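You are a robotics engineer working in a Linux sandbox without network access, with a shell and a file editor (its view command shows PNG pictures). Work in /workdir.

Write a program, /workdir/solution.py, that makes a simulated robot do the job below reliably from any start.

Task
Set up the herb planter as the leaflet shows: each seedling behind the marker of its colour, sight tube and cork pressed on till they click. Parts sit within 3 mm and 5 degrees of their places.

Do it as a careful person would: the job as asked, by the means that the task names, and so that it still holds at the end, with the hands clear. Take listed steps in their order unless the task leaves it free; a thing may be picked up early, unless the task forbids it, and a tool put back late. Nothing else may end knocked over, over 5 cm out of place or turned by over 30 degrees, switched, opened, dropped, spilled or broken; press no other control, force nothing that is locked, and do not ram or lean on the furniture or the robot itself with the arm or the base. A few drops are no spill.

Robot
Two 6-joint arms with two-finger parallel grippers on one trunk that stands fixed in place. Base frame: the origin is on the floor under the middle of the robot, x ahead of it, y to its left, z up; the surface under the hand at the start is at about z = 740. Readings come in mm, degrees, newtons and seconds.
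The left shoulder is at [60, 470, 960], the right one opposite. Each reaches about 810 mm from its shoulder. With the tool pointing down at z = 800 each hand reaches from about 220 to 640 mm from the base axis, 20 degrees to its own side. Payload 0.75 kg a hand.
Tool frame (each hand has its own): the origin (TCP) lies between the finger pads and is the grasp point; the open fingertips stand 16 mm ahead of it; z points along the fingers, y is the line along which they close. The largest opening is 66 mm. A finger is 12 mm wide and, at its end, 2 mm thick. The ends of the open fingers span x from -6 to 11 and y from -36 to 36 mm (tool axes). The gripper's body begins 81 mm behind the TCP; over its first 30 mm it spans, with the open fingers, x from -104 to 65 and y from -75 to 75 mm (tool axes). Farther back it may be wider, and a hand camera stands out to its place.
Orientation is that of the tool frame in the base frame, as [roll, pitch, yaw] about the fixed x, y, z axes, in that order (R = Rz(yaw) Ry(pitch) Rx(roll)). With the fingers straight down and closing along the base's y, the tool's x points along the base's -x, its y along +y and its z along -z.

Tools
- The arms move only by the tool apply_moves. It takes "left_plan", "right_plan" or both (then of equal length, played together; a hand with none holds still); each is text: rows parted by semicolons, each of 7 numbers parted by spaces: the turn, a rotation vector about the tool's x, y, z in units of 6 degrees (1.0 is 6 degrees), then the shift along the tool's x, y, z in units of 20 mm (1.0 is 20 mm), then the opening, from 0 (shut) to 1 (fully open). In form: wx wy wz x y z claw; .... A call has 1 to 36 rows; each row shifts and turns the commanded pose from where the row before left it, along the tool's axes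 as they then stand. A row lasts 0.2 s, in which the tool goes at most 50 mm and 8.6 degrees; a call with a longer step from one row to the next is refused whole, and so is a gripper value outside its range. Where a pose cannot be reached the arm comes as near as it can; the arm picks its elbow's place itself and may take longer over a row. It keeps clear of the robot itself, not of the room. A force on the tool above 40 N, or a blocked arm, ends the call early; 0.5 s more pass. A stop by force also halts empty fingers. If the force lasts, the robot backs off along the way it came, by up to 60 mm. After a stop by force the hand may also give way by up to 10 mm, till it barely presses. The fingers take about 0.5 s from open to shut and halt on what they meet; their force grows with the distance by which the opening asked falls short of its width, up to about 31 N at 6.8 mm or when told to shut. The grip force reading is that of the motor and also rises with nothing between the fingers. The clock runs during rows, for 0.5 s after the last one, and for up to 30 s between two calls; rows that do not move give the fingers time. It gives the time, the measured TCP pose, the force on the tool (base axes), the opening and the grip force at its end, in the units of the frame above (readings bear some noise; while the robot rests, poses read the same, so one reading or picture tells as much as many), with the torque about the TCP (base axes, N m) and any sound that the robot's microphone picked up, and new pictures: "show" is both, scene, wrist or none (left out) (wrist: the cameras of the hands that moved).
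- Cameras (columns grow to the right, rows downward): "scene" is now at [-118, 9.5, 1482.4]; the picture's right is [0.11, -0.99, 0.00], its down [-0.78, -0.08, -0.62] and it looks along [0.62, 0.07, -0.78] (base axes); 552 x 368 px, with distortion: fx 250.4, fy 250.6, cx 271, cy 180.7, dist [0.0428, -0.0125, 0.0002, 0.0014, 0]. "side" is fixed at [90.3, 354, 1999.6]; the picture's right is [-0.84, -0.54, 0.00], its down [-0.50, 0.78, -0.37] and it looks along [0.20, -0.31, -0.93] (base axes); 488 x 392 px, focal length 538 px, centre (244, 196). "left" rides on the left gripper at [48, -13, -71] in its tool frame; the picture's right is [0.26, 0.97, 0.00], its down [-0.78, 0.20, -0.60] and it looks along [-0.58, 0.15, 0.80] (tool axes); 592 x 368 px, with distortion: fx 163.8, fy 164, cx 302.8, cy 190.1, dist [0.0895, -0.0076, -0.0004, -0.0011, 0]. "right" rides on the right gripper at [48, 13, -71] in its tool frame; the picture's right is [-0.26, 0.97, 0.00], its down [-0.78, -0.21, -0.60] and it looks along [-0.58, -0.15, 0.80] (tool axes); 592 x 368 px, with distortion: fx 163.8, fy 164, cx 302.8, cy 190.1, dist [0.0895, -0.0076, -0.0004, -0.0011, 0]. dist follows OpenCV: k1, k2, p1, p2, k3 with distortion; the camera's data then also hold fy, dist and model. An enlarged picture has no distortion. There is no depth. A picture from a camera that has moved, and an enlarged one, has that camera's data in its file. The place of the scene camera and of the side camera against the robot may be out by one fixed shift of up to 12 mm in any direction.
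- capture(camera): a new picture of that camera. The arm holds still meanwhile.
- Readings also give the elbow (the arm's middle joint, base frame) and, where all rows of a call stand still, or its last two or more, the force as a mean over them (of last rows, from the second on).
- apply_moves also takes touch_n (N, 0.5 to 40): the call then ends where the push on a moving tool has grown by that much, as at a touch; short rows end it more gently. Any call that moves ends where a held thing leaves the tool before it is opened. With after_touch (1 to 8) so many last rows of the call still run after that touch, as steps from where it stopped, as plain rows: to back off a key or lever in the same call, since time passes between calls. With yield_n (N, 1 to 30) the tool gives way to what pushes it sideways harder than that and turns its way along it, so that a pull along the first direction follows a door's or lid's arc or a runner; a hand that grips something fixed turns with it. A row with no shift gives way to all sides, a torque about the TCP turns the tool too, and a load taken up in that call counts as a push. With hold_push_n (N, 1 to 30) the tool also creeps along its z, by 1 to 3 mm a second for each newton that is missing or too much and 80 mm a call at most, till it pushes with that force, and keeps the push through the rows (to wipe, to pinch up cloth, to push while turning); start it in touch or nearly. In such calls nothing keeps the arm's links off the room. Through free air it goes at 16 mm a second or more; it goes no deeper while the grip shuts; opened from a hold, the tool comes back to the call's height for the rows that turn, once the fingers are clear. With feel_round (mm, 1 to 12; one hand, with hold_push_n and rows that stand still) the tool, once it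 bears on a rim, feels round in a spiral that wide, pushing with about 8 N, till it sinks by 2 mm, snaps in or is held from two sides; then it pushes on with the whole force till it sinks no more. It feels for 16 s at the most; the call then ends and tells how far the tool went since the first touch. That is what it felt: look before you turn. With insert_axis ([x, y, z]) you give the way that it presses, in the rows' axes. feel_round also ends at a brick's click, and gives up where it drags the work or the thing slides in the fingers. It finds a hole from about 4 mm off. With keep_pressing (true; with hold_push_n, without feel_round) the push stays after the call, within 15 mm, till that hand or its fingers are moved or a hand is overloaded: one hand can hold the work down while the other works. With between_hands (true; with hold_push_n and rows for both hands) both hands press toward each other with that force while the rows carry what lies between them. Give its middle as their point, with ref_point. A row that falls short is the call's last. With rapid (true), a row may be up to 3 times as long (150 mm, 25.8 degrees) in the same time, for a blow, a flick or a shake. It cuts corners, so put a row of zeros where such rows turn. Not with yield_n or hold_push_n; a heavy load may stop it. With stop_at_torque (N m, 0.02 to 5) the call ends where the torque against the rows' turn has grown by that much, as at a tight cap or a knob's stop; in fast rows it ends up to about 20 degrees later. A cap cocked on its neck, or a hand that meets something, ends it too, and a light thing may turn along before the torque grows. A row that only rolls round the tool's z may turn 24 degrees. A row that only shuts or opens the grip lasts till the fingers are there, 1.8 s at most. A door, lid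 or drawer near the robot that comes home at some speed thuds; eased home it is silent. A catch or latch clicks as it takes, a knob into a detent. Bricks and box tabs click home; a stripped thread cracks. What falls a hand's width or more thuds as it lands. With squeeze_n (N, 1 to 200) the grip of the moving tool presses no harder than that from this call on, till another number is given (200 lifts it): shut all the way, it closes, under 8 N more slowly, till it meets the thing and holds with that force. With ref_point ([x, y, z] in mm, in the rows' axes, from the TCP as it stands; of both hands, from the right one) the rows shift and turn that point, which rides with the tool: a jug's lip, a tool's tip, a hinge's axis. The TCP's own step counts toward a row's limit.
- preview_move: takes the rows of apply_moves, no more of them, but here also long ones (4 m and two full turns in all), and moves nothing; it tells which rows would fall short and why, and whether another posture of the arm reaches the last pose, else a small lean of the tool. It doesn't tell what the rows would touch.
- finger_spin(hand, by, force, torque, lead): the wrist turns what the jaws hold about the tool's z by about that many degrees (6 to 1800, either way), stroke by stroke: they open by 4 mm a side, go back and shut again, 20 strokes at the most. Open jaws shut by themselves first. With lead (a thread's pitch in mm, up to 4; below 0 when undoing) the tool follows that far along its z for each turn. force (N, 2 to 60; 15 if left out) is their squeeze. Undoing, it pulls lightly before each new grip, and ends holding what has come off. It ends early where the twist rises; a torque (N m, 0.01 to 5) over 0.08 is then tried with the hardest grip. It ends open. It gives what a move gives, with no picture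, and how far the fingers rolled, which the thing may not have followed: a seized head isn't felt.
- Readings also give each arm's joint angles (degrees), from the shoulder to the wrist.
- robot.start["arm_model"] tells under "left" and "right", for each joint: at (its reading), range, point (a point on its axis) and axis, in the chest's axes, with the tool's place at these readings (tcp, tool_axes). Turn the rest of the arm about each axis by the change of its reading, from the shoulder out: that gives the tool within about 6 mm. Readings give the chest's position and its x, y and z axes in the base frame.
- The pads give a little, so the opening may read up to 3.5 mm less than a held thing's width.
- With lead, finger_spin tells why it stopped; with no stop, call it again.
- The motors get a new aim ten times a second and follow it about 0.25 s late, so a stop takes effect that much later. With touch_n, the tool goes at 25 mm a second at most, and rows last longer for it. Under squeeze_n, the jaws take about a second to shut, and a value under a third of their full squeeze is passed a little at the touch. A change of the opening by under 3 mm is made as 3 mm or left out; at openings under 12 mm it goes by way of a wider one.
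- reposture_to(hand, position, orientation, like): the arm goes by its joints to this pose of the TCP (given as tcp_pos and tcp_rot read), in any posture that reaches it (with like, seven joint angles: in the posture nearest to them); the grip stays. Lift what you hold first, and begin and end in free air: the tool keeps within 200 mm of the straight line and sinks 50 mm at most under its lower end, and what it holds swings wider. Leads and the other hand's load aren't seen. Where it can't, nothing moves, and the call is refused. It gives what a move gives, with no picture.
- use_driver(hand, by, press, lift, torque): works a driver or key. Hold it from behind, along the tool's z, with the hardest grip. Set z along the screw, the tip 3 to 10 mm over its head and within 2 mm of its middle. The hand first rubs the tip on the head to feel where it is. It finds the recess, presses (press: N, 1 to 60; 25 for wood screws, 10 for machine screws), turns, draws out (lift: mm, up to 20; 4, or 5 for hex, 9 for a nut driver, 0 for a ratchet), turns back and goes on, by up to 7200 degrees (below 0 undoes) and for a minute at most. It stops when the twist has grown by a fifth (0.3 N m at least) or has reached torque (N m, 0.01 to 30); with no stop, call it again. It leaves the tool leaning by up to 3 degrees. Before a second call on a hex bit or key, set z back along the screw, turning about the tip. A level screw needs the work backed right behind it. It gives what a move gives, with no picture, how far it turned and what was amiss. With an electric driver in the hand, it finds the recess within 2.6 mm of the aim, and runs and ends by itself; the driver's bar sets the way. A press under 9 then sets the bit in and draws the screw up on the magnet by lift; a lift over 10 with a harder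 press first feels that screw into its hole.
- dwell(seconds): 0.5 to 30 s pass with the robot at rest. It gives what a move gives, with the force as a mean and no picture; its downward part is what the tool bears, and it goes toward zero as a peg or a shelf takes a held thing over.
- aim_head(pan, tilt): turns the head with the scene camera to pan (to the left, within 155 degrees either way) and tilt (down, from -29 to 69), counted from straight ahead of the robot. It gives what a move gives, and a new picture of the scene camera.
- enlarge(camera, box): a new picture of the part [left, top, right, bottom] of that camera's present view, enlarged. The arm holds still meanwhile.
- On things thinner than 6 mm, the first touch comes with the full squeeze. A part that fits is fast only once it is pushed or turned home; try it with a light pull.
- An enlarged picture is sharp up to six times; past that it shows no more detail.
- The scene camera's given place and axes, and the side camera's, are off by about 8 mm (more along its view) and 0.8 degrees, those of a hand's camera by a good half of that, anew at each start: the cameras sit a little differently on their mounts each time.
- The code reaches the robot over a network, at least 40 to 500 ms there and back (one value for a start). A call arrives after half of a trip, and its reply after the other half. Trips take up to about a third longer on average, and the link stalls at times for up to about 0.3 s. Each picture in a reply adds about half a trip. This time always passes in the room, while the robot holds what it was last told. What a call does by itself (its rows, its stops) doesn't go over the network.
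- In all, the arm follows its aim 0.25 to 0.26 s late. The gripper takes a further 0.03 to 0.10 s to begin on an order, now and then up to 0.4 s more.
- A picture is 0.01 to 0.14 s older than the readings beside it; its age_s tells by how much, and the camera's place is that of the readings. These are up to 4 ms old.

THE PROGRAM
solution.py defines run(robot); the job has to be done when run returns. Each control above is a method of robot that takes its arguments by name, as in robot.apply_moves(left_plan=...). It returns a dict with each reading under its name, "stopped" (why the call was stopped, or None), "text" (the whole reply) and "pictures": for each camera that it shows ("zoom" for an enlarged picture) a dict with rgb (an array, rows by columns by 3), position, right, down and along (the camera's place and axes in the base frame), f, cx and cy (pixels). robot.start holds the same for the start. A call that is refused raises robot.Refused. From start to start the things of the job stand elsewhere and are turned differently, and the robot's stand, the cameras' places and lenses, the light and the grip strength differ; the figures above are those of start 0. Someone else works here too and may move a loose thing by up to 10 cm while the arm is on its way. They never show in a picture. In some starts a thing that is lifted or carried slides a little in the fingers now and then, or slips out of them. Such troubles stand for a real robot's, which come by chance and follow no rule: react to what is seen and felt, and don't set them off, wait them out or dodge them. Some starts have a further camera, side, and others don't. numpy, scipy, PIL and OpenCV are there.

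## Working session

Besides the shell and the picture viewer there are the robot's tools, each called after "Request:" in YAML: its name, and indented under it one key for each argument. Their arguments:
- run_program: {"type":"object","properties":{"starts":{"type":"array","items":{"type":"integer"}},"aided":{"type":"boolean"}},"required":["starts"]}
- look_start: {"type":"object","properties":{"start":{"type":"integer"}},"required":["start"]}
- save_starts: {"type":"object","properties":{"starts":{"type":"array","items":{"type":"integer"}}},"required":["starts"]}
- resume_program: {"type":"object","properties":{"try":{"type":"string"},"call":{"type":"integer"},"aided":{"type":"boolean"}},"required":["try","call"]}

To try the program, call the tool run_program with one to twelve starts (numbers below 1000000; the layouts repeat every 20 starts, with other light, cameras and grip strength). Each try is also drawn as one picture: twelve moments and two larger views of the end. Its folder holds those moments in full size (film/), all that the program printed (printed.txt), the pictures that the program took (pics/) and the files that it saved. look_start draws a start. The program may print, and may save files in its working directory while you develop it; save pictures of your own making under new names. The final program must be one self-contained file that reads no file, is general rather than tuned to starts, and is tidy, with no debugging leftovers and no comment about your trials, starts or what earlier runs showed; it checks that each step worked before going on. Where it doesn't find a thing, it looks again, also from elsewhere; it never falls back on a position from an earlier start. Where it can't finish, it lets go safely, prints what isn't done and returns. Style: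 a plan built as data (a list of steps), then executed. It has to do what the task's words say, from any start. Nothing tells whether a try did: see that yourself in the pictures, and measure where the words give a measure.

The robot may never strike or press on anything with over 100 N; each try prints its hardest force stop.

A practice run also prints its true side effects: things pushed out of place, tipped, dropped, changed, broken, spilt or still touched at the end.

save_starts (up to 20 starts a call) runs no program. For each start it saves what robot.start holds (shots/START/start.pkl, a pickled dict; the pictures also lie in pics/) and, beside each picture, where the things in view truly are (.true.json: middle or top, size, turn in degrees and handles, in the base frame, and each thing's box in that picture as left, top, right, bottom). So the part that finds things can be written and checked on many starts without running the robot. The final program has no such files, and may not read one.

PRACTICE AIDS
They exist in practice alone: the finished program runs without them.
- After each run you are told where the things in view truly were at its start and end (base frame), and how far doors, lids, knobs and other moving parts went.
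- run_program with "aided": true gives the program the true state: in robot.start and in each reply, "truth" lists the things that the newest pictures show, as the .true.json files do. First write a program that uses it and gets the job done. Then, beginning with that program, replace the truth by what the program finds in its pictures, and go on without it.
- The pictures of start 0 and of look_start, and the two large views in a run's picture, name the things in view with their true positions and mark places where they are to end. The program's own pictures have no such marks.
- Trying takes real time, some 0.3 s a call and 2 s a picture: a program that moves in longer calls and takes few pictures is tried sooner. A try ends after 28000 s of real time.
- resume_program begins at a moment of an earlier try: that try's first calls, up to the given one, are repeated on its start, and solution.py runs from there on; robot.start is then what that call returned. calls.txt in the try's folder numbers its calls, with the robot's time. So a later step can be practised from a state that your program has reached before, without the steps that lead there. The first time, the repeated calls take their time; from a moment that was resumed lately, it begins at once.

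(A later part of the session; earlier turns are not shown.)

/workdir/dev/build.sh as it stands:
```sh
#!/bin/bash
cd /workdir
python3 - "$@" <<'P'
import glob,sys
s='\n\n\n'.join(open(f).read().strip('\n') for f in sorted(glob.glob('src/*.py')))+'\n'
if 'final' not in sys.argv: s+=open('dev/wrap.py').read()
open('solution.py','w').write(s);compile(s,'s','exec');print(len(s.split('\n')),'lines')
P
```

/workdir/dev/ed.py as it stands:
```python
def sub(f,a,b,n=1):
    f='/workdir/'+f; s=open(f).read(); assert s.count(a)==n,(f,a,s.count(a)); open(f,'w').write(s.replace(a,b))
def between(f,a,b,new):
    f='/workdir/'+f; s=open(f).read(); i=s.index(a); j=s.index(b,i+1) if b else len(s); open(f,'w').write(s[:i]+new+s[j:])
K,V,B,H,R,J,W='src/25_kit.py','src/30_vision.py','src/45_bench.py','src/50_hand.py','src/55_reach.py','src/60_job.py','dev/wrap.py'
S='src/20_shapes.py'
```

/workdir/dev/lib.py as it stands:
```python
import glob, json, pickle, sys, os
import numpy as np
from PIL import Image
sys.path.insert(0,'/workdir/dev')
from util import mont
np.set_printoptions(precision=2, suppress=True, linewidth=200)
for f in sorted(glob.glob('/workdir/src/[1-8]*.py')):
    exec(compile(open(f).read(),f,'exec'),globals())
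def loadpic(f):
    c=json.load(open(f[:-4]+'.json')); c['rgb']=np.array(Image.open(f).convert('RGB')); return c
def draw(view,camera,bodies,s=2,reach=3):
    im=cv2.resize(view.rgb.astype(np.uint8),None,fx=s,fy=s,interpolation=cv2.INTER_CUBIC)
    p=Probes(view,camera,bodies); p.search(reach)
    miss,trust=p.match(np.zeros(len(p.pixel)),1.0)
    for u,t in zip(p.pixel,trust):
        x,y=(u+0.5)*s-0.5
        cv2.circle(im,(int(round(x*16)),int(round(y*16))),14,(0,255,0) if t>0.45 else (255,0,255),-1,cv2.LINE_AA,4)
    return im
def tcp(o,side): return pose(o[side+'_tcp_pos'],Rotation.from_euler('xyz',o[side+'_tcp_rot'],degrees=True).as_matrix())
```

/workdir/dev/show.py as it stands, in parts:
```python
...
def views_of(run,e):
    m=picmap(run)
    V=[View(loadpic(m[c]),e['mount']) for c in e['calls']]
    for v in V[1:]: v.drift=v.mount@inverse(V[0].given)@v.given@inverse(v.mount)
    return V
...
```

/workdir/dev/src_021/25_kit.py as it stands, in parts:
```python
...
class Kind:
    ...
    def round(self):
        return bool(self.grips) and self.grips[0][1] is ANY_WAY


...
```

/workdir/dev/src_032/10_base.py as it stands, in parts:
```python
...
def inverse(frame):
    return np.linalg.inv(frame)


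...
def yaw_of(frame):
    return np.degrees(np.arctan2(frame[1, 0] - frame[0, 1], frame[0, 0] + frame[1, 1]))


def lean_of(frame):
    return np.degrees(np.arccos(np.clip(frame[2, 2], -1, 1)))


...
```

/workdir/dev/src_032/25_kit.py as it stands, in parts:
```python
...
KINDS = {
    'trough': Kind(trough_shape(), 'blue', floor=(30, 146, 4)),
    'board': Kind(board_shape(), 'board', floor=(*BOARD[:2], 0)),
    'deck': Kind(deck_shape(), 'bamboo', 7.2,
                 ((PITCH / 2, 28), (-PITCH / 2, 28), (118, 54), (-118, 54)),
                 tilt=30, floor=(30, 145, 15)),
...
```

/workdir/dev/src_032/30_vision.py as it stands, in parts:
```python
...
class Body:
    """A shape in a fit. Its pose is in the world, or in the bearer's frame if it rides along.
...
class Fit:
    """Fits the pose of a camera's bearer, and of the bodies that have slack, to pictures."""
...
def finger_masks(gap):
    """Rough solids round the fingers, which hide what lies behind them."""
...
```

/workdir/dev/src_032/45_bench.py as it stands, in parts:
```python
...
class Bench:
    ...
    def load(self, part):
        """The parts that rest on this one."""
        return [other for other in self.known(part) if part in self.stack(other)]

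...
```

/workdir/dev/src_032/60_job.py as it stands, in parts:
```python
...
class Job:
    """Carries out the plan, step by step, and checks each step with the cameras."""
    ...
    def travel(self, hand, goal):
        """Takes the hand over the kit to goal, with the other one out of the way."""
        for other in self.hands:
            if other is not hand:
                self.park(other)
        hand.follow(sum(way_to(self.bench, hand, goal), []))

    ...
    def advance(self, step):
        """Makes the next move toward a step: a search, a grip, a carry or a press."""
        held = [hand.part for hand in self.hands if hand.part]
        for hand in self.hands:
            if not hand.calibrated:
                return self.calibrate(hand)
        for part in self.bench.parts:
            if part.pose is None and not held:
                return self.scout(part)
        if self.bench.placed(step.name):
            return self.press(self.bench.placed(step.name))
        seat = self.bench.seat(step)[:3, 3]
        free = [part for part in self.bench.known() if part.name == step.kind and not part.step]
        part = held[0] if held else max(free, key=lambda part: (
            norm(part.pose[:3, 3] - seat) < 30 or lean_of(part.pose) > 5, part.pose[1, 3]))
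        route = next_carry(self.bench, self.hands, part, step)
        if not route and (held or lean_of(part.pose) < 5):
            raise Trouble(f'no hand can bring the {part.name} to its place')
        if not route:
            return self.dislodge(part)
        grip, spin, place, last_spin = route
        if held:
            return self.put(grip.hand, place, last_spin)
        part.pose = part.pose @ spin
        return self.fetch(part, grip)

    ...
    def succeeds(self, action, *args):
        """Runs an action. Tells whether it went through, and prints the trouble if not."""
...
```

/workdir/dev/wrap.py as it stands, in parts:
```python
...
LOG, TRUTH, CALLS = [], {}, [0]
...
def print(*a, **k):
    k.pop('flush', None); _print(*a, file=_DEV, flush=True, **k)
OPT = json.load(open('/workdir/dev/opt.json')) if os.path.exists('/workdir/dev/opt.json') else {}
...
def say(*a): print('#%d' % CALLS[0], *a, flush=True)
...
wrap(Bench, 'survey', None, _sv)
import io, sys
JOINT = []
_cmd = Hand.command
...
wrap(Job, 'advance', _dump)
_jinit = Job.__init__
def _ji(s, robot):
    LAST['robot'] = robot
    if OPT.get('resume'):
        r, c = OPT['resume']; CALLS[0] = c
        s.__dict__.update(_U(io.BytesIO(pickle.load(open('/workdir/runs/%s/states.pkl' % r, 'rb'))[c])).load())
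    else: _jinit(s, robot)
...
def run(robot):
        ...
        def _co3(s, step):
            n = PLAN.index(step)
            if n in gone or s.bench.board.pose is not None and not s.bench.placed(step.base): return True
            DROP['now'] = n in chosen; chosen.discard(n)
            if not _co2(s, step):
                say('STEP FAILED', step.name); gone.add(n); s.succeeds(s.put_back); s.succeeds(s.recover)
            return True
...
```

```bash
cd /workdir/dev && cat > t66.py <<'E'
from show import *
import re,ast
for run in sorted(glob.glob('/workdir/runs/032*')+glob.glob('/workdir/runs/029*15*')):
    L=pickle.load(open(run+'/log.pkl','rb')); out=''
    for e in L:
        f=[b for b in e['bodies'] if b['slack'] is not None and np.allclose(b['slack'],(2,2,1.5,.7,.7,1)) and 'marker' in b['name']]
        if not f or len(e['calls'])<2: continue
        bs=[]
        for b in e['bodies']:
            if not b['name']: bs.append(finger_masks(e['gap'])); continue
            bs.append(Body(KINDS[b['name']].shape,b['pose'],(2,2,1.5,.7,.7,4) if b is f[0] else None))
            if b is f[0]: m=bs[-1]
            if b['name']=='trough': T=bs[-1]
        Fit(e['out'][0],(1,1,1,.3,.3,.3),bs).run(views_of(run,e),(2,2))
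        out+=' %s %.1f (%.1f)'%(f[0]['name'][:2],yaw_of(inverse(T.pose)@m.pose),yaw_of(inverse(T.pose)@f[0]['pose']))
    print(run[-12:],out)
E
python3 t66.py
```

```text
029_start152  ba 1.2 (1.1) ba -1.9 (-1.6) ch 0.1 (-0.1) pa 0.7 (0.4)
029_start156  ba 0.5 (0.4) ch 0.0 (0.0) pa -0.1 (-0.1)
029_start158  ba -0.2 (-0.3) ch -0.1 (-0.1) pa -0.2 (-0.1)
029_start159  ba -0.5 (-0.4) ba -1.3 (-1.1) ch -0.7 (-0.7) pa -0.2 (-0.2)
032_start180  ba -0.6 (-0.9) ch -0.6 (-0.6) pa 0.3 (0.3)
032_start186  ba -1.1 (-1.1) ba 0.4 (0.3) ch -1.8 (-1.3) pa 0.6 (0.5)
032_start188  ba -0.2 (0.1) ch 0.2 (0.2) pa -0.4 (-0.5)
032_start190  ba 0.4 (0.1) ba -0.2 (-0.1) ch 1.0 (0.6) pa 0.7 (0.7)
```

```bash
cd /workdir/dev && cat > t67.py <<'E'
from show import *
for run in sorted(glob.glob('/workdir/runs/032*')+glob.glob('/workdir/runs/029*')):
    e=pickle.load(open(run+'/log.pkl','rb'))[-1]; out=''
    bs=[Body(KINDS[b['name']].shape,b['pose'],(1,1,0,0,0,4) if 'marker' in b['name'] else None) for b in e['bodies']]
    V=views_of(run,e)
    Fit(e['out'][0],(1,1,1,.1,.1,.1),bs).run(V,(3,2,2))
    Ti=inverse(bs[0].pose)
    for b,q in zip(bs,e['bodies']):
        if 'marker' in q['name']:
            t=[t for t in e['truth'] if t['name']==q['name']][0]; d=[t for t in e['truth'] if 'deck' in t['name']][0]
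            out+=' %s %+.1f (%+.0f)'%(q['name'][:2],yaw_of(Ti@b.pose),t['yaw']-d['yaw'])
    print(run[-12:],out,V[1].focal.round())
E
python3 t67.py
```

```text
029_start140  ba +0.5 (+0) ch -0.1 (+0) pa -0.2 (+0) [1374. 1374.]
029_start141  ba +0.6 (+1) ch -0.0 (+0) pa -0.7 (+0) [1404. 1404.]
029_start142  ba -1.6 (-2) ch +0.4 (+0) pa -0.5 (+0) [1445. 1445.]
029_start143  ba +0.3 (+1) ch +0.2 (+0) pa -0.2 (+0) [1342. 1342.]
029_start144  ba +0.4 (+0) ch +0.7 (+1) pa -0.4 (+0) [1467. 1467.]
029_start145  ba +0.2 (+0) ch +0.3 (+0) pa -0.2 (+0) [1448. 1448.]
029_start147  ba +0.6 (+0) ch +1.4 (+1) pa -0.2 (+0) [1474. 1474.]
029_start149  ba +0.1 (+0) ch -0.8 (+0) pa -0.6 (+0) [1280. 1280.]
029_start152  ba -0.6 (-2) ch +0.5 (+0) pa +0.3 (+0) [1468. 1468.]
029_start156  ba +1.4 (+2) ch -0.3 (+0) pa -0.6 (+0) [1476. 1476.]
029_start158  ba -0.8 (-1) ch -1.1 (-1) pa -0.7 (-1) [1370. 1370.]
029_start159  ba -1.3 (-2) ch -0.1 (+0) pa -0.5 (+0) [1513. 1513.]
032_start180  ba -0.1 (+0) ch +0.0 (+0) pa +0.2 (+0) [1275. 1275.]
032_start186  ba +1.1 (+0) ch -2.3 (-4) pa +0.4 (+0) [1532. 1532.]
032_start188  ba +0.0 (+0) ch -0.2 (+0) pa -1.4 (+0) [1420. 1420.]
032_start190  ba +0.1 (-1) ch +0.9 (+0) pa +0.4 (+1) [1443. 1443.]
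```

```bash
cd /workdir/dev && cat > e1.py <<'E'
from ed import *
sub(W,'''        r, c = OPT['resume']; CALLS[0] = c
''','''        r, c = min(OPT['resume'], key=lambda q: abs(_time_of(*q) - robot.start['t'])); CALLS[0] = c; print('resumed', r, c, OPT)
''')
sub(W,"_jinit = Job.__init__\n","""_jinit = Job.__init__
def _time_of(r, c): return [float(re.findall(r'[0-9.]+', l)[1]) for l in open('/workdir/runs/%s/calls.txt' % r) if l.split()[0] == str(c)][0]
""")
sub(W,"import io, sys\n","import io, sys, re\n")
E
python3 e1.py; sed -n '1,3p;498,500p' ../runs/032_start180/calls.txt; echo '{"drops":3,"pool":[10,11,12],"rows":10,"seed":1,"resume":[["032_start180",499],["032_start186",489],["032_start188",483],["032_start190",457]]}' > opt.json; ./build.sh
```

```text
1 2.5 s apply_moves
2 5.2 s apply_moves
3 6.6 s aim_head
498 807.5 s capture
499 808.2 s enlarge
500 817.2 s apply_moves
2303 lines
```

Request:
resume_program:
  try: "032_start180"
  call: 499
  aided: true

```text
start 180: the program ran to its end; ended at 1307 s after 250 calls; force stops 0; side effects: none; picture: runs/033_start180/film.png
truly, at the start (base frame, mm): level float middle [390.0, 195.0, 785.0], turned -90.0 degrees; bamboo deck middle [394.0, -5.0, 763.0], turned -90.0 degrees; slotted plant pot middle [305.0, 190.0, 771.0], turned -90.0 degrees; basil seedling middle [305.0, -123.0, 790.0], turned -90.0 degrees; basil marker middle [530.0, -210.0, 779.0], turned -90.0 degrees; slotted plant pot middle [305.0, 107.0, 771.0], turned -90.0 degrees; chives seedling middle [305.0, -193.0, 797.0], turned -90.0 degrees; chives marker middle [390.0, -210.0, 779.0], turned -90.0 degrees; slotted plant pot middle [305.0, 24.0, 771.0], turned -90.0 degrees; parsley seedling middle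 [305.0, -53.0, 787.0], turned -90.0 degrees; parsley marker middle [460.0, -210.0, 779.0], turned -90.0 degrees; clear sight tube middle [535.0, 195.0, 774.0], turned -90.0 degrees; cork stopper middle [465.0, 197.0, 765.0], turned -90.0 degrees; potting board middle [430.0, -5.0, 754.0], turned -90.0 degrees; knurled gland nut middle [333.0, -325.0, 747.0], turned -90.0 degrees; blue planter trough middle [503.0, -5.0, 777.0], turned -90.0 degrees
truly, at the end (base frame, mm): level float middle [510.0, 118.0, 792.0], turned -90.0 degrees; bamboo deck middle [510.0, -6.0, 807.0], turned -90.0 degrees; slotted plant pot middle [511.0, 64.0, 805.0], turned -129.0 degrees; basil seedling middle [511.0, 64.0, 828.0], turned -85.0 degrees; basil marker middle [551.0, -130.0, 779.0], turned -90.0 degrees; slotted plant pot middle [511.0, -6.0, 805.0], turned -110.0 degrees; chives seedling middle [511.0, -6.0, 835.0], turned -10.0 degrees; chives marker middle [466.0, -5.0, 807.0], turned -90.0 degrees; slotted plant pot middle [509.0, -76.0, 805.0], turned -100.0 degrees; parsley seedling middle [509.0, -77.0, 825.0], turned -105.0 degrees; parsley marker middle [466.0, -75.0, 807.0], turned 90.0 degrees; clear sight tube middle [510.0, 117.0, 835.0], turned -90.0 degrees; cork stopper middle [509.0, -129.0, 813.0], turned -157.0 degrees; green index cap middle [312.0, -502.0, 747.0], turned -90.0 degrees; knurled gland nut middle [333.0, -325.0, 747.0], turned -90.0 degrees; red index cap middle [312.0, -562.0, 747.0], turned -90.0 degrees
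```

```bash
cd /workdir && cat > dev/dr <<'E'
#!/bin/bash
# drop story of runs
for d in /workdir/runs/$1; do echo "== $(basename $d)"; grep -v "^#[0-9]* \+\(fit\|off\|line_up\|sink\|push\|PRESS\|calib\|FORCED\)" $d/dev.txt | grep -v "^[a-z ]* \[.*\] -\?[0-9.]* [0-9]* \[\|heard: \|has slipped out\|survey missing \[\] *\(float 0.00\)\? *$" | sed -E 's/ +/ /g; s/float 0.00//; s/\[.travel.*//; s/ marker/-m/g; s/ t [0-9.]+$//; s/trough \[.*//' | cut -c1-${W:-150} | awk '{k=$0; sub(/#[0-9]+/,"",k); if (c[k]++<1) print}' | head -${N:-70}; done
E
chmod +x dev/dr; dev/dr '033*'
```

```text
== 033_start180
resumed 032_start180 499 {'drops': 3, 'pool': [10, 11, 12], 'rows': 10, 'seed': 1, 'resume': [['032_start180', 499], ['032_start186', 489], ['032_star
#499 FETCH basil-m [ 549.5 -197.2 752. ] lean 0 right h2 t45
#508 shut 34.6
#512 PUT basil-m gap 34.6 h6 t46
#513 SLIP basil-m at [561.2 -36.1 910. ] from [ 550.9 -197.5 752. ] 
#519 search basil-m 0.31/0r 0.3/0r 0.27/0r 0.2/0r 
#519 survey missing ['basil-m'] 
#519 SCOUT basil-m
#523 clues basil-m 1.0/0r 1.0/0r 0.49/90r 0.44/0r [[570.0, -121.0, 779.0], [599.0, -137.0, 760.0], [492.0, -131.0, 783.0]]
#531 examine basil-m 0.85/0r 0.51/21a 0.36/128a 0.34/142a 
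#531 SCOUTED basil-m [ 570.8 -117.1 779. ] lean 0 toward -15 roll 0 
Trouble: no hand can bring the basil-m to its place
#554 STEP FAILED basil-m
#557 FETCH chives-m [ 409.8 -197.1 752. ] lean 0 right h-1 t20
#567 shut 34.9
#571 PUT chives-m gap 34.9 h-0 t22
#572 SLIP chives-m at [ 451.2 -129.7 832.2] from [ 410.3 -197.6 752. ] 
#578 search chives-m 0.47/0r 0.43/0r 0.0/0r 0.0/0r 
#578 survey missing ['chives-m'] 
 TILTED chives-m [437.0, -280.0, 742.0] 92.0 90
#578 SCOUT chives-m
#582 clues chives-m 0.0/90r 0.0/90r 0.0/90r 0.0/90r [[443.0, -264.0, 748.0], [357.0, -314.0, 748.0]]
#590 examine chives-m 0.95/91a 0.94/91a 0.94/91a 0.94/91a 
#590 SCOUTED chives-m [ 456.8 -268.5 742. ] lean 90 toward -178 roll 0 
#590 FETCH chives-m [ 483.8 -267.6 742. ] lean 90 right h2 t15
#590 GRASP right h2 t15 pad [-4.2 0. 43. ] width 36.0
#607 PUT stop (np.float64(0.0), np.float64(25.0), np.float64(0.0)) gap 34.9 h31 t14
#618 FETCH chives-m [476.4 46.5 754. ] lean 90 right h30 t35
#618 GRASP right h30 t35 pad [-6.4 0. 43. ] width 36.0
#636 shut 34.8
#640 PUT chives-m gap 34.8 h-180 t54
#665 FETCH parsley-m [ 479.6 -197.3 752. ] lean 0 right h-1 t10
#681 PUT parsley-m gap 34.9 h-0 t13
#682 SLIP parsley-m at [487.3 -61.4 818.1] from [ 480.3 -197.5 752. ] 
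#688 search parsley-m 0.48/0r 0.46/0r 0.45/0r 0.44/0r 
#688 survey missing ['parsley-m'] 
 TILTED parsley-m [445.0, -136.0, 754.0] -92.0 90
#688 SCOUT parsley-m
#692 clues parsley-m 1.0/90r 0.62/90r 0.46/90r 0.33/0r [[465.0, -123.0, 754.0], [453.0, -121.0, 761.0], [431.0, -313.0, 746.0]]
#700 examine parsley-m 0.95/90a 0.95/90a 0.94/90r 0.94/90a 
#700 SCOUTED parsley-m [ 464.9 -123.5 754. ] lean 90 toward 179 roll 0 
#700 FETCH parsley-m [ 491.9 -124.2 754. ] lean 90 right h-1 t35
#700 GRASP right h-1 t35 pad [-6.4 0. 43. ] width 36.0
#716 PUT parsley-m gap 34.8 h180 t56
Not done: basil-m
#749 END real 544s cpu 208s
```

```bash
cd /workdir/dev && cat > e1.py <<'E'
from ed import *
sub(J,'''        if not route and (held or lean_of(part.pose) < 5):
''','''        if not route and held:
''')
sub(W,"say('STEP FAILED', step.name); gone.add(n); s.succeeds(s.put_back); s.succeeds(s.recover)","say('STEP FAILED', step.name); gone.add(n); s.succeeds(s.put_back); s.bench.parts = [p for p in s.bench.parts if p.pose is not None and (lean_of(p.pose) < 2 or p.name != step.kind)]; s.succeeds(s.recover)")
sub(W,"            if n in gone or s.bench","            if n in gone or s.bench.board.pose is not None and not any(p.name == step.kind and (not p.step or p.step is step) for p in s.bench.parts) or s.bench")
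E
python3 e1.py; echo '{"drops":6,"rows":10,"seed":1}' > opt.json; ./build.sh
```

```text
2303 lines
```

Request:
run_program:
  starts: [200,203,206,208,210,214]
  aided: true

```text
start 200: the program ran to its end; ended at 1265 s after 755 calls; force stops 0; side effects: none; picture: runs/034_start200/film.png
truly, at the start (base frame, mm): level float middle [390.0, 195.0, 785.0], turned -90.0 degrees; bamboo deck middle [394.0, -5.0, 763.0], turned -90.0 degrees; slotted plant pot middle [305.0, 190.0, 771.0], turned -90.0 degrees; basil seedling middle [305.0, -123.0, 790.0], turned -90.0 degrees; basil marker middle [530.0, -210.0, 779.0], turned -90.0 degrees; slotted plant pot middle [305.0, 107.0, 771.0], turned -90.0 degrees; chives seedling middle [305.0, -193.0, 797.0], turned -90.0 degrees; chives marker middle [390.0, -210.0, 779.0], turned -90.0 degrees; slotted plant pot middle [305.0, 24.0, 771.0], turned -90.0 degrees; parsley seedling middle [305.0, -53.0, 787.0], turned -90.0 degrees; parsley marker middle [460.0, -210.0, 779.0], turned -90.0 degrees; clear sight tube middle [535.0, 195.0, 774.0], turned -90.0 degrees; cork stopper middle [465.0, 197.0, 765.0], turned -90.0 degrees; potting board middle [430.0, -5.0, 754.0], turned -90.0 degrees; knurled gland nut middle [333.0, -325.0, 747.0], turned -90.0 degrees; blue planter trough middle [503.0, -5.0, 777.0], turned -90.0 degrees
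truly, at the end (base frame, mm): level float middle [509.0, 118.0, 792.0], turned -89.0 degrees; bamboo deck middle [509.0, -4.0, 807.0], turned -90.0 degrees; slotted plant pot middle [508.0, 66.0, 805.0], turned -142.0 degrees; basil seedling middle [508.0, 66.0, 828.0], turned -84.0 degrees; basil marker middle [465.0, 65.0, 807.0], turned -89.0 degrees; slotted plant pot middle [509.0, -5.0, 805.0], turned -114.0 degrees; chives seedling middle [509.0, -5.0, 835.0], turned -45.0 degrees; chives marker middle [465.0, -5.0, 807.0], turned -90.0 degrees; slotted plant pot middle [510.0, -74.0, 805.0], turned -96.0 degrees; parsley seedling middle [510.0, -74.0, 825.0], turned -54.0 degrees; parsley marker middle [465.0, -75.0, 807.0], turned -90.0 degrees; clear sight tube middle [508.0, 119.0, 835.0], turned -89.0 degrees; cork stopper middle [509.0, -127.0, 813.0], turned -166.0 degrees; knurled gland nut middle [333.0, -325.0, 747.0], turned -90.0 degrees; green index cap middle [312.0, -502.0, 747.0], turned -90.0 degrees; knurled gland nut middle [402.0, -325.0, 747.0], turned -90.0 degrees

start 203: the program ran to its end; ended at 983 s after 397 calls; force stops 0; side effects: none; picture: runs/034_start203/film.png
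truly, at the start (base frame, mm): level float middle [390.0, 145.0, 785.0], turned -90.0 degrees; bamboo deck middle [394.0, -55.0, 763.0], turned -90.0 degrees; slotted plant pot middle [305.0, 140.0, 771.0], turned -90.0 degrees; basil seedling middle [305.0, -173.0, 790.0], turned -90.0 degrees; basil marker middle [530.0, -260.0, 779.0], turned -90.0 degrees; slotted plant pot middle [305.0, 57.0, 771.0], turned -90.0 degrees; chives seedling middle [305.0, -243.0, 797.0], turned -90.0 degrees; chives marker middle [390.0, -260.0, 779.0], turned -90.0 degrees; slotted plant pot middle [305.0, -26.0, 771.0], turned -90.0 degrees; parsley seedling middle [305.0, -103.0, 787.0], turned -90.0 degrees; parsley marker middle [460.0, -260.0, 779.0], turned -90.0 degrees; clear sight tube middle [535.0, 145.0, 774.0], turned -90.0 degrees; cork stopper middle [465.0, 147.0, 765.0], turned -90.0 degrees; potting board middle [430.0, -55.0, 754.0], turned -90.0 degrees; blue planter trough middle [503.0, -55.0, 777.0], turned -90.0 degrees; knurled gland nut middle [333.0, -375.0, 747.0], turned -90.0 degrees
truly, at the end (base frame, mm): level float middle [509.0, 68.0, 792.0], turned -88.0 degrees; bamboo deck middle [470.0, -61.0, 814.0], turned -91.0 degrees; slotted plant pot middle [305.0, 140.0, 771.0], turned -90.0 degrees; basil seedling middle [305.0, -173.0, 790.0], turned -90.0 degrees; basil marker middle [521.0, -95.0, 786.0], turned -90.0 degrees; slotted plant pot middle [305.0, 57.0, 771.0], turned -90.0 degrees; chives seedling middle [305.0, -243.0, 797.0], turned -90.0 degrees; chives marker middle [445.0, -123.0, 770.0], turned -91.0 degrees; slotted plant pot middle [305.0, -26.0, 771.0], turned -90.0 degrees; parsley seedling middle [305.0, -103.0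, 787.0], turned -90.0 degrees; parsley marker middle [460.0, -260.0, 779.0], turned -90.0 degrees; clear sight tube middle [535.0, 145.0, 774.0], turned -90.0 degrees; cork stopper middle [465.0, 147.0, 765.0], turned -90.0 degrees; knurled gland nut middle [333.0, -375.0, 747.0], turned -90.0 degrees; knurled gland nut middle [402.0, -375.0, 747.0], turned -90.0 degrees; green index cap middle [312.0, -552.0, 747.0], turned -90.0 degrees

start 206: the program ran to its end; ended at 1491 s after 618 calls; force stops 0; side effects: none; picture: runs/034_start206/film.png
truly, at the start (base frame, mm): level float middle [490.0, 245.0, 785.0], turned -90.0 degrees; bamboo deck middle [494.0, 45.0, 763.0], turned -90.0 degrees; slotted plant pot middle [405.0, 240.0, 771.0], turned -90.0 degrees; basil seedling middle [405.0, -73.0, 790.0], turned -90.0 degrees; basil marker middle [630.0, -160.0, 779.0], turned -90.0 degrees; slotted plant pot middle [405.0, 157.0, 771.0], turned -90.0 degrees; chives seedling middle [405.0, -143.0, 797.0], turned -90.0 degrees; chives marker middle [490.0, -160.0, 779.0], turned -90.0 degrees; slotted plant pot middle [405.0, 74.0, 771.0], turned -90.0 degrees; parsley seedling middle [405.0, -3.0, 787.0], turned -90.0 degrees; parsley marker middle [560.0, -160.0, 779.0], turned -90.0 degrees; clear sight tube middle [635.0, 245.0, 774.0], turned -90.0 degrees; cork stopper middle [565.0, 247.0, 765.0], turned -90.0 degrees; knurled gland nut middle [433.0, -275.0, 747.0], turned -90.0 degrees; potting board middle [530.0, 45.0, 754.0], turned -90.0 degrees; knurled gland nut middle [502.0, -275.0, 747.0], turned -90.0 degrees
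truly, at the end (base frame, mm): level float middle [604.0, 145.0, 786.0], turned 165.0 degrees; bamboo deck middle [605.0, 45.0, 811.0], turned -90.0 degrees; slotted plant pot middle [405.0, 240.0, 771.0], turned -90.0 degrees; basil seedling middle [405.0, -73.0, 790.0], turned -90.0 degrees; basil marker middle [521.0, 383.0, 749.0], turned 5.0 degrees; slotted plant pot middle [405.0, 157.0, 771.0], turned -90.0 degrees; chives seedling middle [405.0, -143.0, 797.0], turned -90.0 degrees; chives marker middle [549.0, 208.0, 754.0], turned 73.0 degrees; slotted plant pot middle [405.0, 74.0, 771.0], turned -90.0 degrees; parsley seedling middle [405.0, -3.0, 787.0], turned -90.0 degrees; parsley marker middle [588.0, -166.0, 770.0], turned -107.0 degrees; clear sight tube middle [635.0, 245.0, 774.0], turned -90.0 degrees; cork stopper middle [565.0, 247.0, 765.0], turned -90.0 degrees; green index cap middle [412.0, -452.0, 747.0], turned -90.0 degrees; red index cap middle [412.0, -512.0, 747.0], turned -90.0 degrees; knurled gland nut middle [433.0, -275.0, 747.0], turned -90.0 degrees

start 208: the program ran to its end; ended at 1835 s after 1096 calls; force stops 0; side effects: none; picture: runs/034_start208/film.png
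truly, at the start (base frame, mm): level float middle [440.0, 145.0, 785.0], turned -90.0 degrees; bamboo deck middle [444.0, -55.0, 763.0], turned -90.0 degrees; slotted plant pot middle [355.0, 140.0, 771.0], turned -90.0 degrees; basil seedling middle [355.0, -173.0, 790.0], turned -90.0 degrees; basil marker middle [580.0, -260.0, 779.0], turned -90.0 degrees; slotted plant pot middle [355.0, 57.0, 771.0], turned -90.0 degrees; chives seedling middle [355.0, -243.0, 797.0], turned -90.0 degrees; chives marker middle [440.0, -260.0, 779.0], turned -90.0 degrees; slotted plant pot middle [355.0, -26.0, 771.0], turned -90.0 degrees; parsley seedling middle [355.0, -103.0, 787.0], turned -90.0 degrees; parsley marker middle [510.0, -260.0, 779.0], turned -90.0 degrees; clear sight tube middle [585.0, 145.0, 774.0], turned -90.0 degrees; cork stopper middle [515.0, 147.0, 765.0], turned -90.0 degrees; potting board middle [480.0, -55.0, 754.0], turned -90.0 degrees; blue planter trough middle [553.0, -55.0, 777.0], turned -90.0 degrees; knurled gland nut middle [383.0, -375.0, 747.0], turned -90.0 degrees
truly, at the end (base frame, mm): level float middle [559.0, 68.0, 792.0], turned -64.0 degrees; bamboo deck middle [559.0, -56.0, 807.0], turned -90.0 degrees; slotted plant pot middle [558.0, 14.0, 805.0], turned -91.0 degrees; basil seedling middle [559.0, 15.0, 828.0], turned 89.0 degrees; basil marker middle [515.0, 14.0, 807.0], turned 90.0 degrees; slotted plant pot middle [560.0, -55.0, 805.0], turned -70.0 degrees; chives seedling middle [560.0, -55.0, 835.0], turned -175.0 degrees; chives marker middle [515.0, -56.0, 807.0], turned -91.0 degrees; slotted plant pot middle [560.0, -125.0, 805.0], turned -90.0 degrees; parsley seedling middle [560.0, -125.0,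 825.0], turned -106.0 degrees; parsley marker middle [515.0, -126.0, 807.0], turned -90.0 degrees; clear sight tube middle [559.0, 67.0, 835.0], turned -90.0 degrees; cork stopper middle [559.0, -179.0, 813.0], turned 165.0 degrees; knurled gland nut middle [383.0, -375.0, 747.0], turned -90.0 degrees; green index cap middle [362.0, -552.0, 747.0], turned -90.0 degrees; knurled gland nut middle [452.0, -375.0, 747.0], turned -90.0 degrees

start 210: the program ran to its end; ended at 1366 s after 774 calls; force stops 0; side effects: none; picture: runs/034_start210/film.png
truly, at the start (base frame, mm): level float middle [440.0, 245.0, 785.0], turned -90.0 degrees; bamboo deck middle [444.0, 45.0, 763.0], turned -90.0 degrees; slotted plant pot middle [355.0, 240.0, 771.0], turned -90.0 degrees; basil seedling middle [355.0, -73.0, 790.0], turned -90.0 degrees; basil marker middle [580.0, -160.0, 779.0], turned -90.0 degrees; slotted plant pot middle [355.0, 157.0, 771.0], turned -90.0 degrees; chives seedling middle [355.0, -143.0, 797.0], turned -90.0 degrees; chives marker middle [440.0, -160.0, 779.0], turned -90.0 degrees; slotted plant pot middle [355.0, 74.0, 771.0], turned -90.0 degrees; parsley seedling middle [355.0, -3.0, 787.0], turned -90.0 degrees; parsley marker middle [510.0, -160.0, 779.0], turned -90.0 degrees; clear sight tube middle [585.0, 245.0, 774.0], turned -90.0 degrees; cork stopper middle [515.0, 247.0, 765.0], turned -90.0 degrees; potting board middle [480.0, 45.0, 754.0], turned -90.0 degrees; blue planter trough middle [553.0, 45.0, 777.0], turned -90.0 degrees; knurled gland nut middle [383.0, -275.0, 747.0], turned -90.0 degrees
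truly, at the end (base frame, mm): level float middle [560.0, 168.0, 792.0], turned -81.0 degrees; bamboo deck middle [559.0, 46.0, 807.0], turned -90.0 degrees; slotted plant pot middle [559.0, 115.0, 805.0], turned -69.0 degrees; basil seedling middle [558.0, 115.0, 828.0], turned -84.0 degrees; basil marker middle [435.0, 16.0, 767.0], turned -98.0 degrees; slotted plant pot middle [559.0, 45.0, 805.0], turned -43.0 degrees; chives seedling middle [558.0, 45.0, 835.0], turned -44.0 degrees; chives marker middle [440.0, -160.0, 779.0], turned -90.0 degrees; slotted plant pot middle [559.0, -24.0, 805.0], turned -90.0 degrees; parsley seedling middle [559.0, -23.0, 825.0], turned -64.0 degrees; parsley marker middle [510.0, -160.0, 779.0], turned -90.0 degrees; clear sight tube middle [559.0, 169.0, 835.0], turned -98.0 degrees; cork stopper middle [560.0, -77.0, 813.0], turned -133.0 degrees; gauze strainer middle [584.0, -272.0, 768.0], turned -90.0 degrees; clear strainer dome middle [654.0, -270.0, 767.0], turned -90.0 degrees; knurled gland nut middle [521.0, -275.0, 747.0], turned -90.0 degrees

start 214: the program ran to its end; ended at 2580 s after 1133 calls; force stops 0; side effects: none; picture: runs/034_start214/film.png
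truly, at the start (base frame, mm): level float middle [390.0, 95.0, 785.0], turned -90.0 degrees; bamboo deck middle [394.0, -105.0, 763.0], turned -90.0 degrees; slotted plant pot middle [305.0, 90.0, 771.0], turned -90.0 degrees; basil seedling middle [305.0, -223.0, 790.0], turned -90.0 degrees; basil marker middle [530.0, -310.0, 779.0], turned -90.0 degrees; slotted plant pot middle [305.0, 7.0, 771.0], turned -90.0 degrees; chives seedling middle [305.0, -293.0, 797.0], turned -90.0 degrees; chives marker middle [390.0, -310.0, 779.0], turned -90.0 degrees; slotted plant pot middle [305.0, -76.0, 771.0], turned -90.0 degrees; parsley seedling middle [305.0, -153.0, 787.0], turned -90.0 degrees; parsley marker middle [460.0, -310.0, 779.0], turned -90.0 degrees; clear sight tube middle [535.0, 95.0, 774.0], turned -90.0 degrees; cork stopper middle [465.0, 97.0, 765.0], turned -90.0 degrees; potting board middle [430.0, -105.0, 754.0], turned -90.0 degrees; knurled gland nut middle [402.0, -425.0, 747.0], turned -90.0 degrees; blue planter trough middle [503.0, -105.0, 777.0], turned -90.0 degrees
truly, at the end (base frame, mm): level float middle [511.0, 18.0, 792.0], turned -110.0 degrees; bamboo deck middle [509.0, -105.0, 807.0], turned -90.0 degrees; slotted plant pot middle [509.0, -35.0, 805.0], turned -107.0 degrees; basil seedling middle [508.0, -35.0, 828.0], turned -35.0 degrees; basil marker middle [607.0, -223.0, 752.0], turned -89.0 degrees; slotted plant pot middle [509.0, -106.0, 805.0], turned -86.0 degrees; chives seedling middle [510.0, -105.0, 835.0], turned -98.0 degrees; chives marker middle [466.0, -105.0, 807.0], turned -90.0 degrees; slotted plant pot middle [510.0, -175.0, 805.0], turned -90.0 degrees; parsley seedling middle [510.0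, -174.0, 825.0], turned -104.0 degrees; parsley marker middle [466.0, -174.0, 807.0], turned -89.0 degrees; clear sight tube middle [509.0, 18.0, 835.0], turned -101.0 degrees; cork stopper middle [509.0, -228.0, 813.0], turned -20.0 degrees; knurled gland nut middle [333.0, -425.0, 747.0], turned -90.0 degrees; knurled gland nut middle [402.0, -425.0, 747.0], turned -90.0 degrees; knurled gland nut middle [471.0, -425.0, 747.0], turned -90.0 degrees
```

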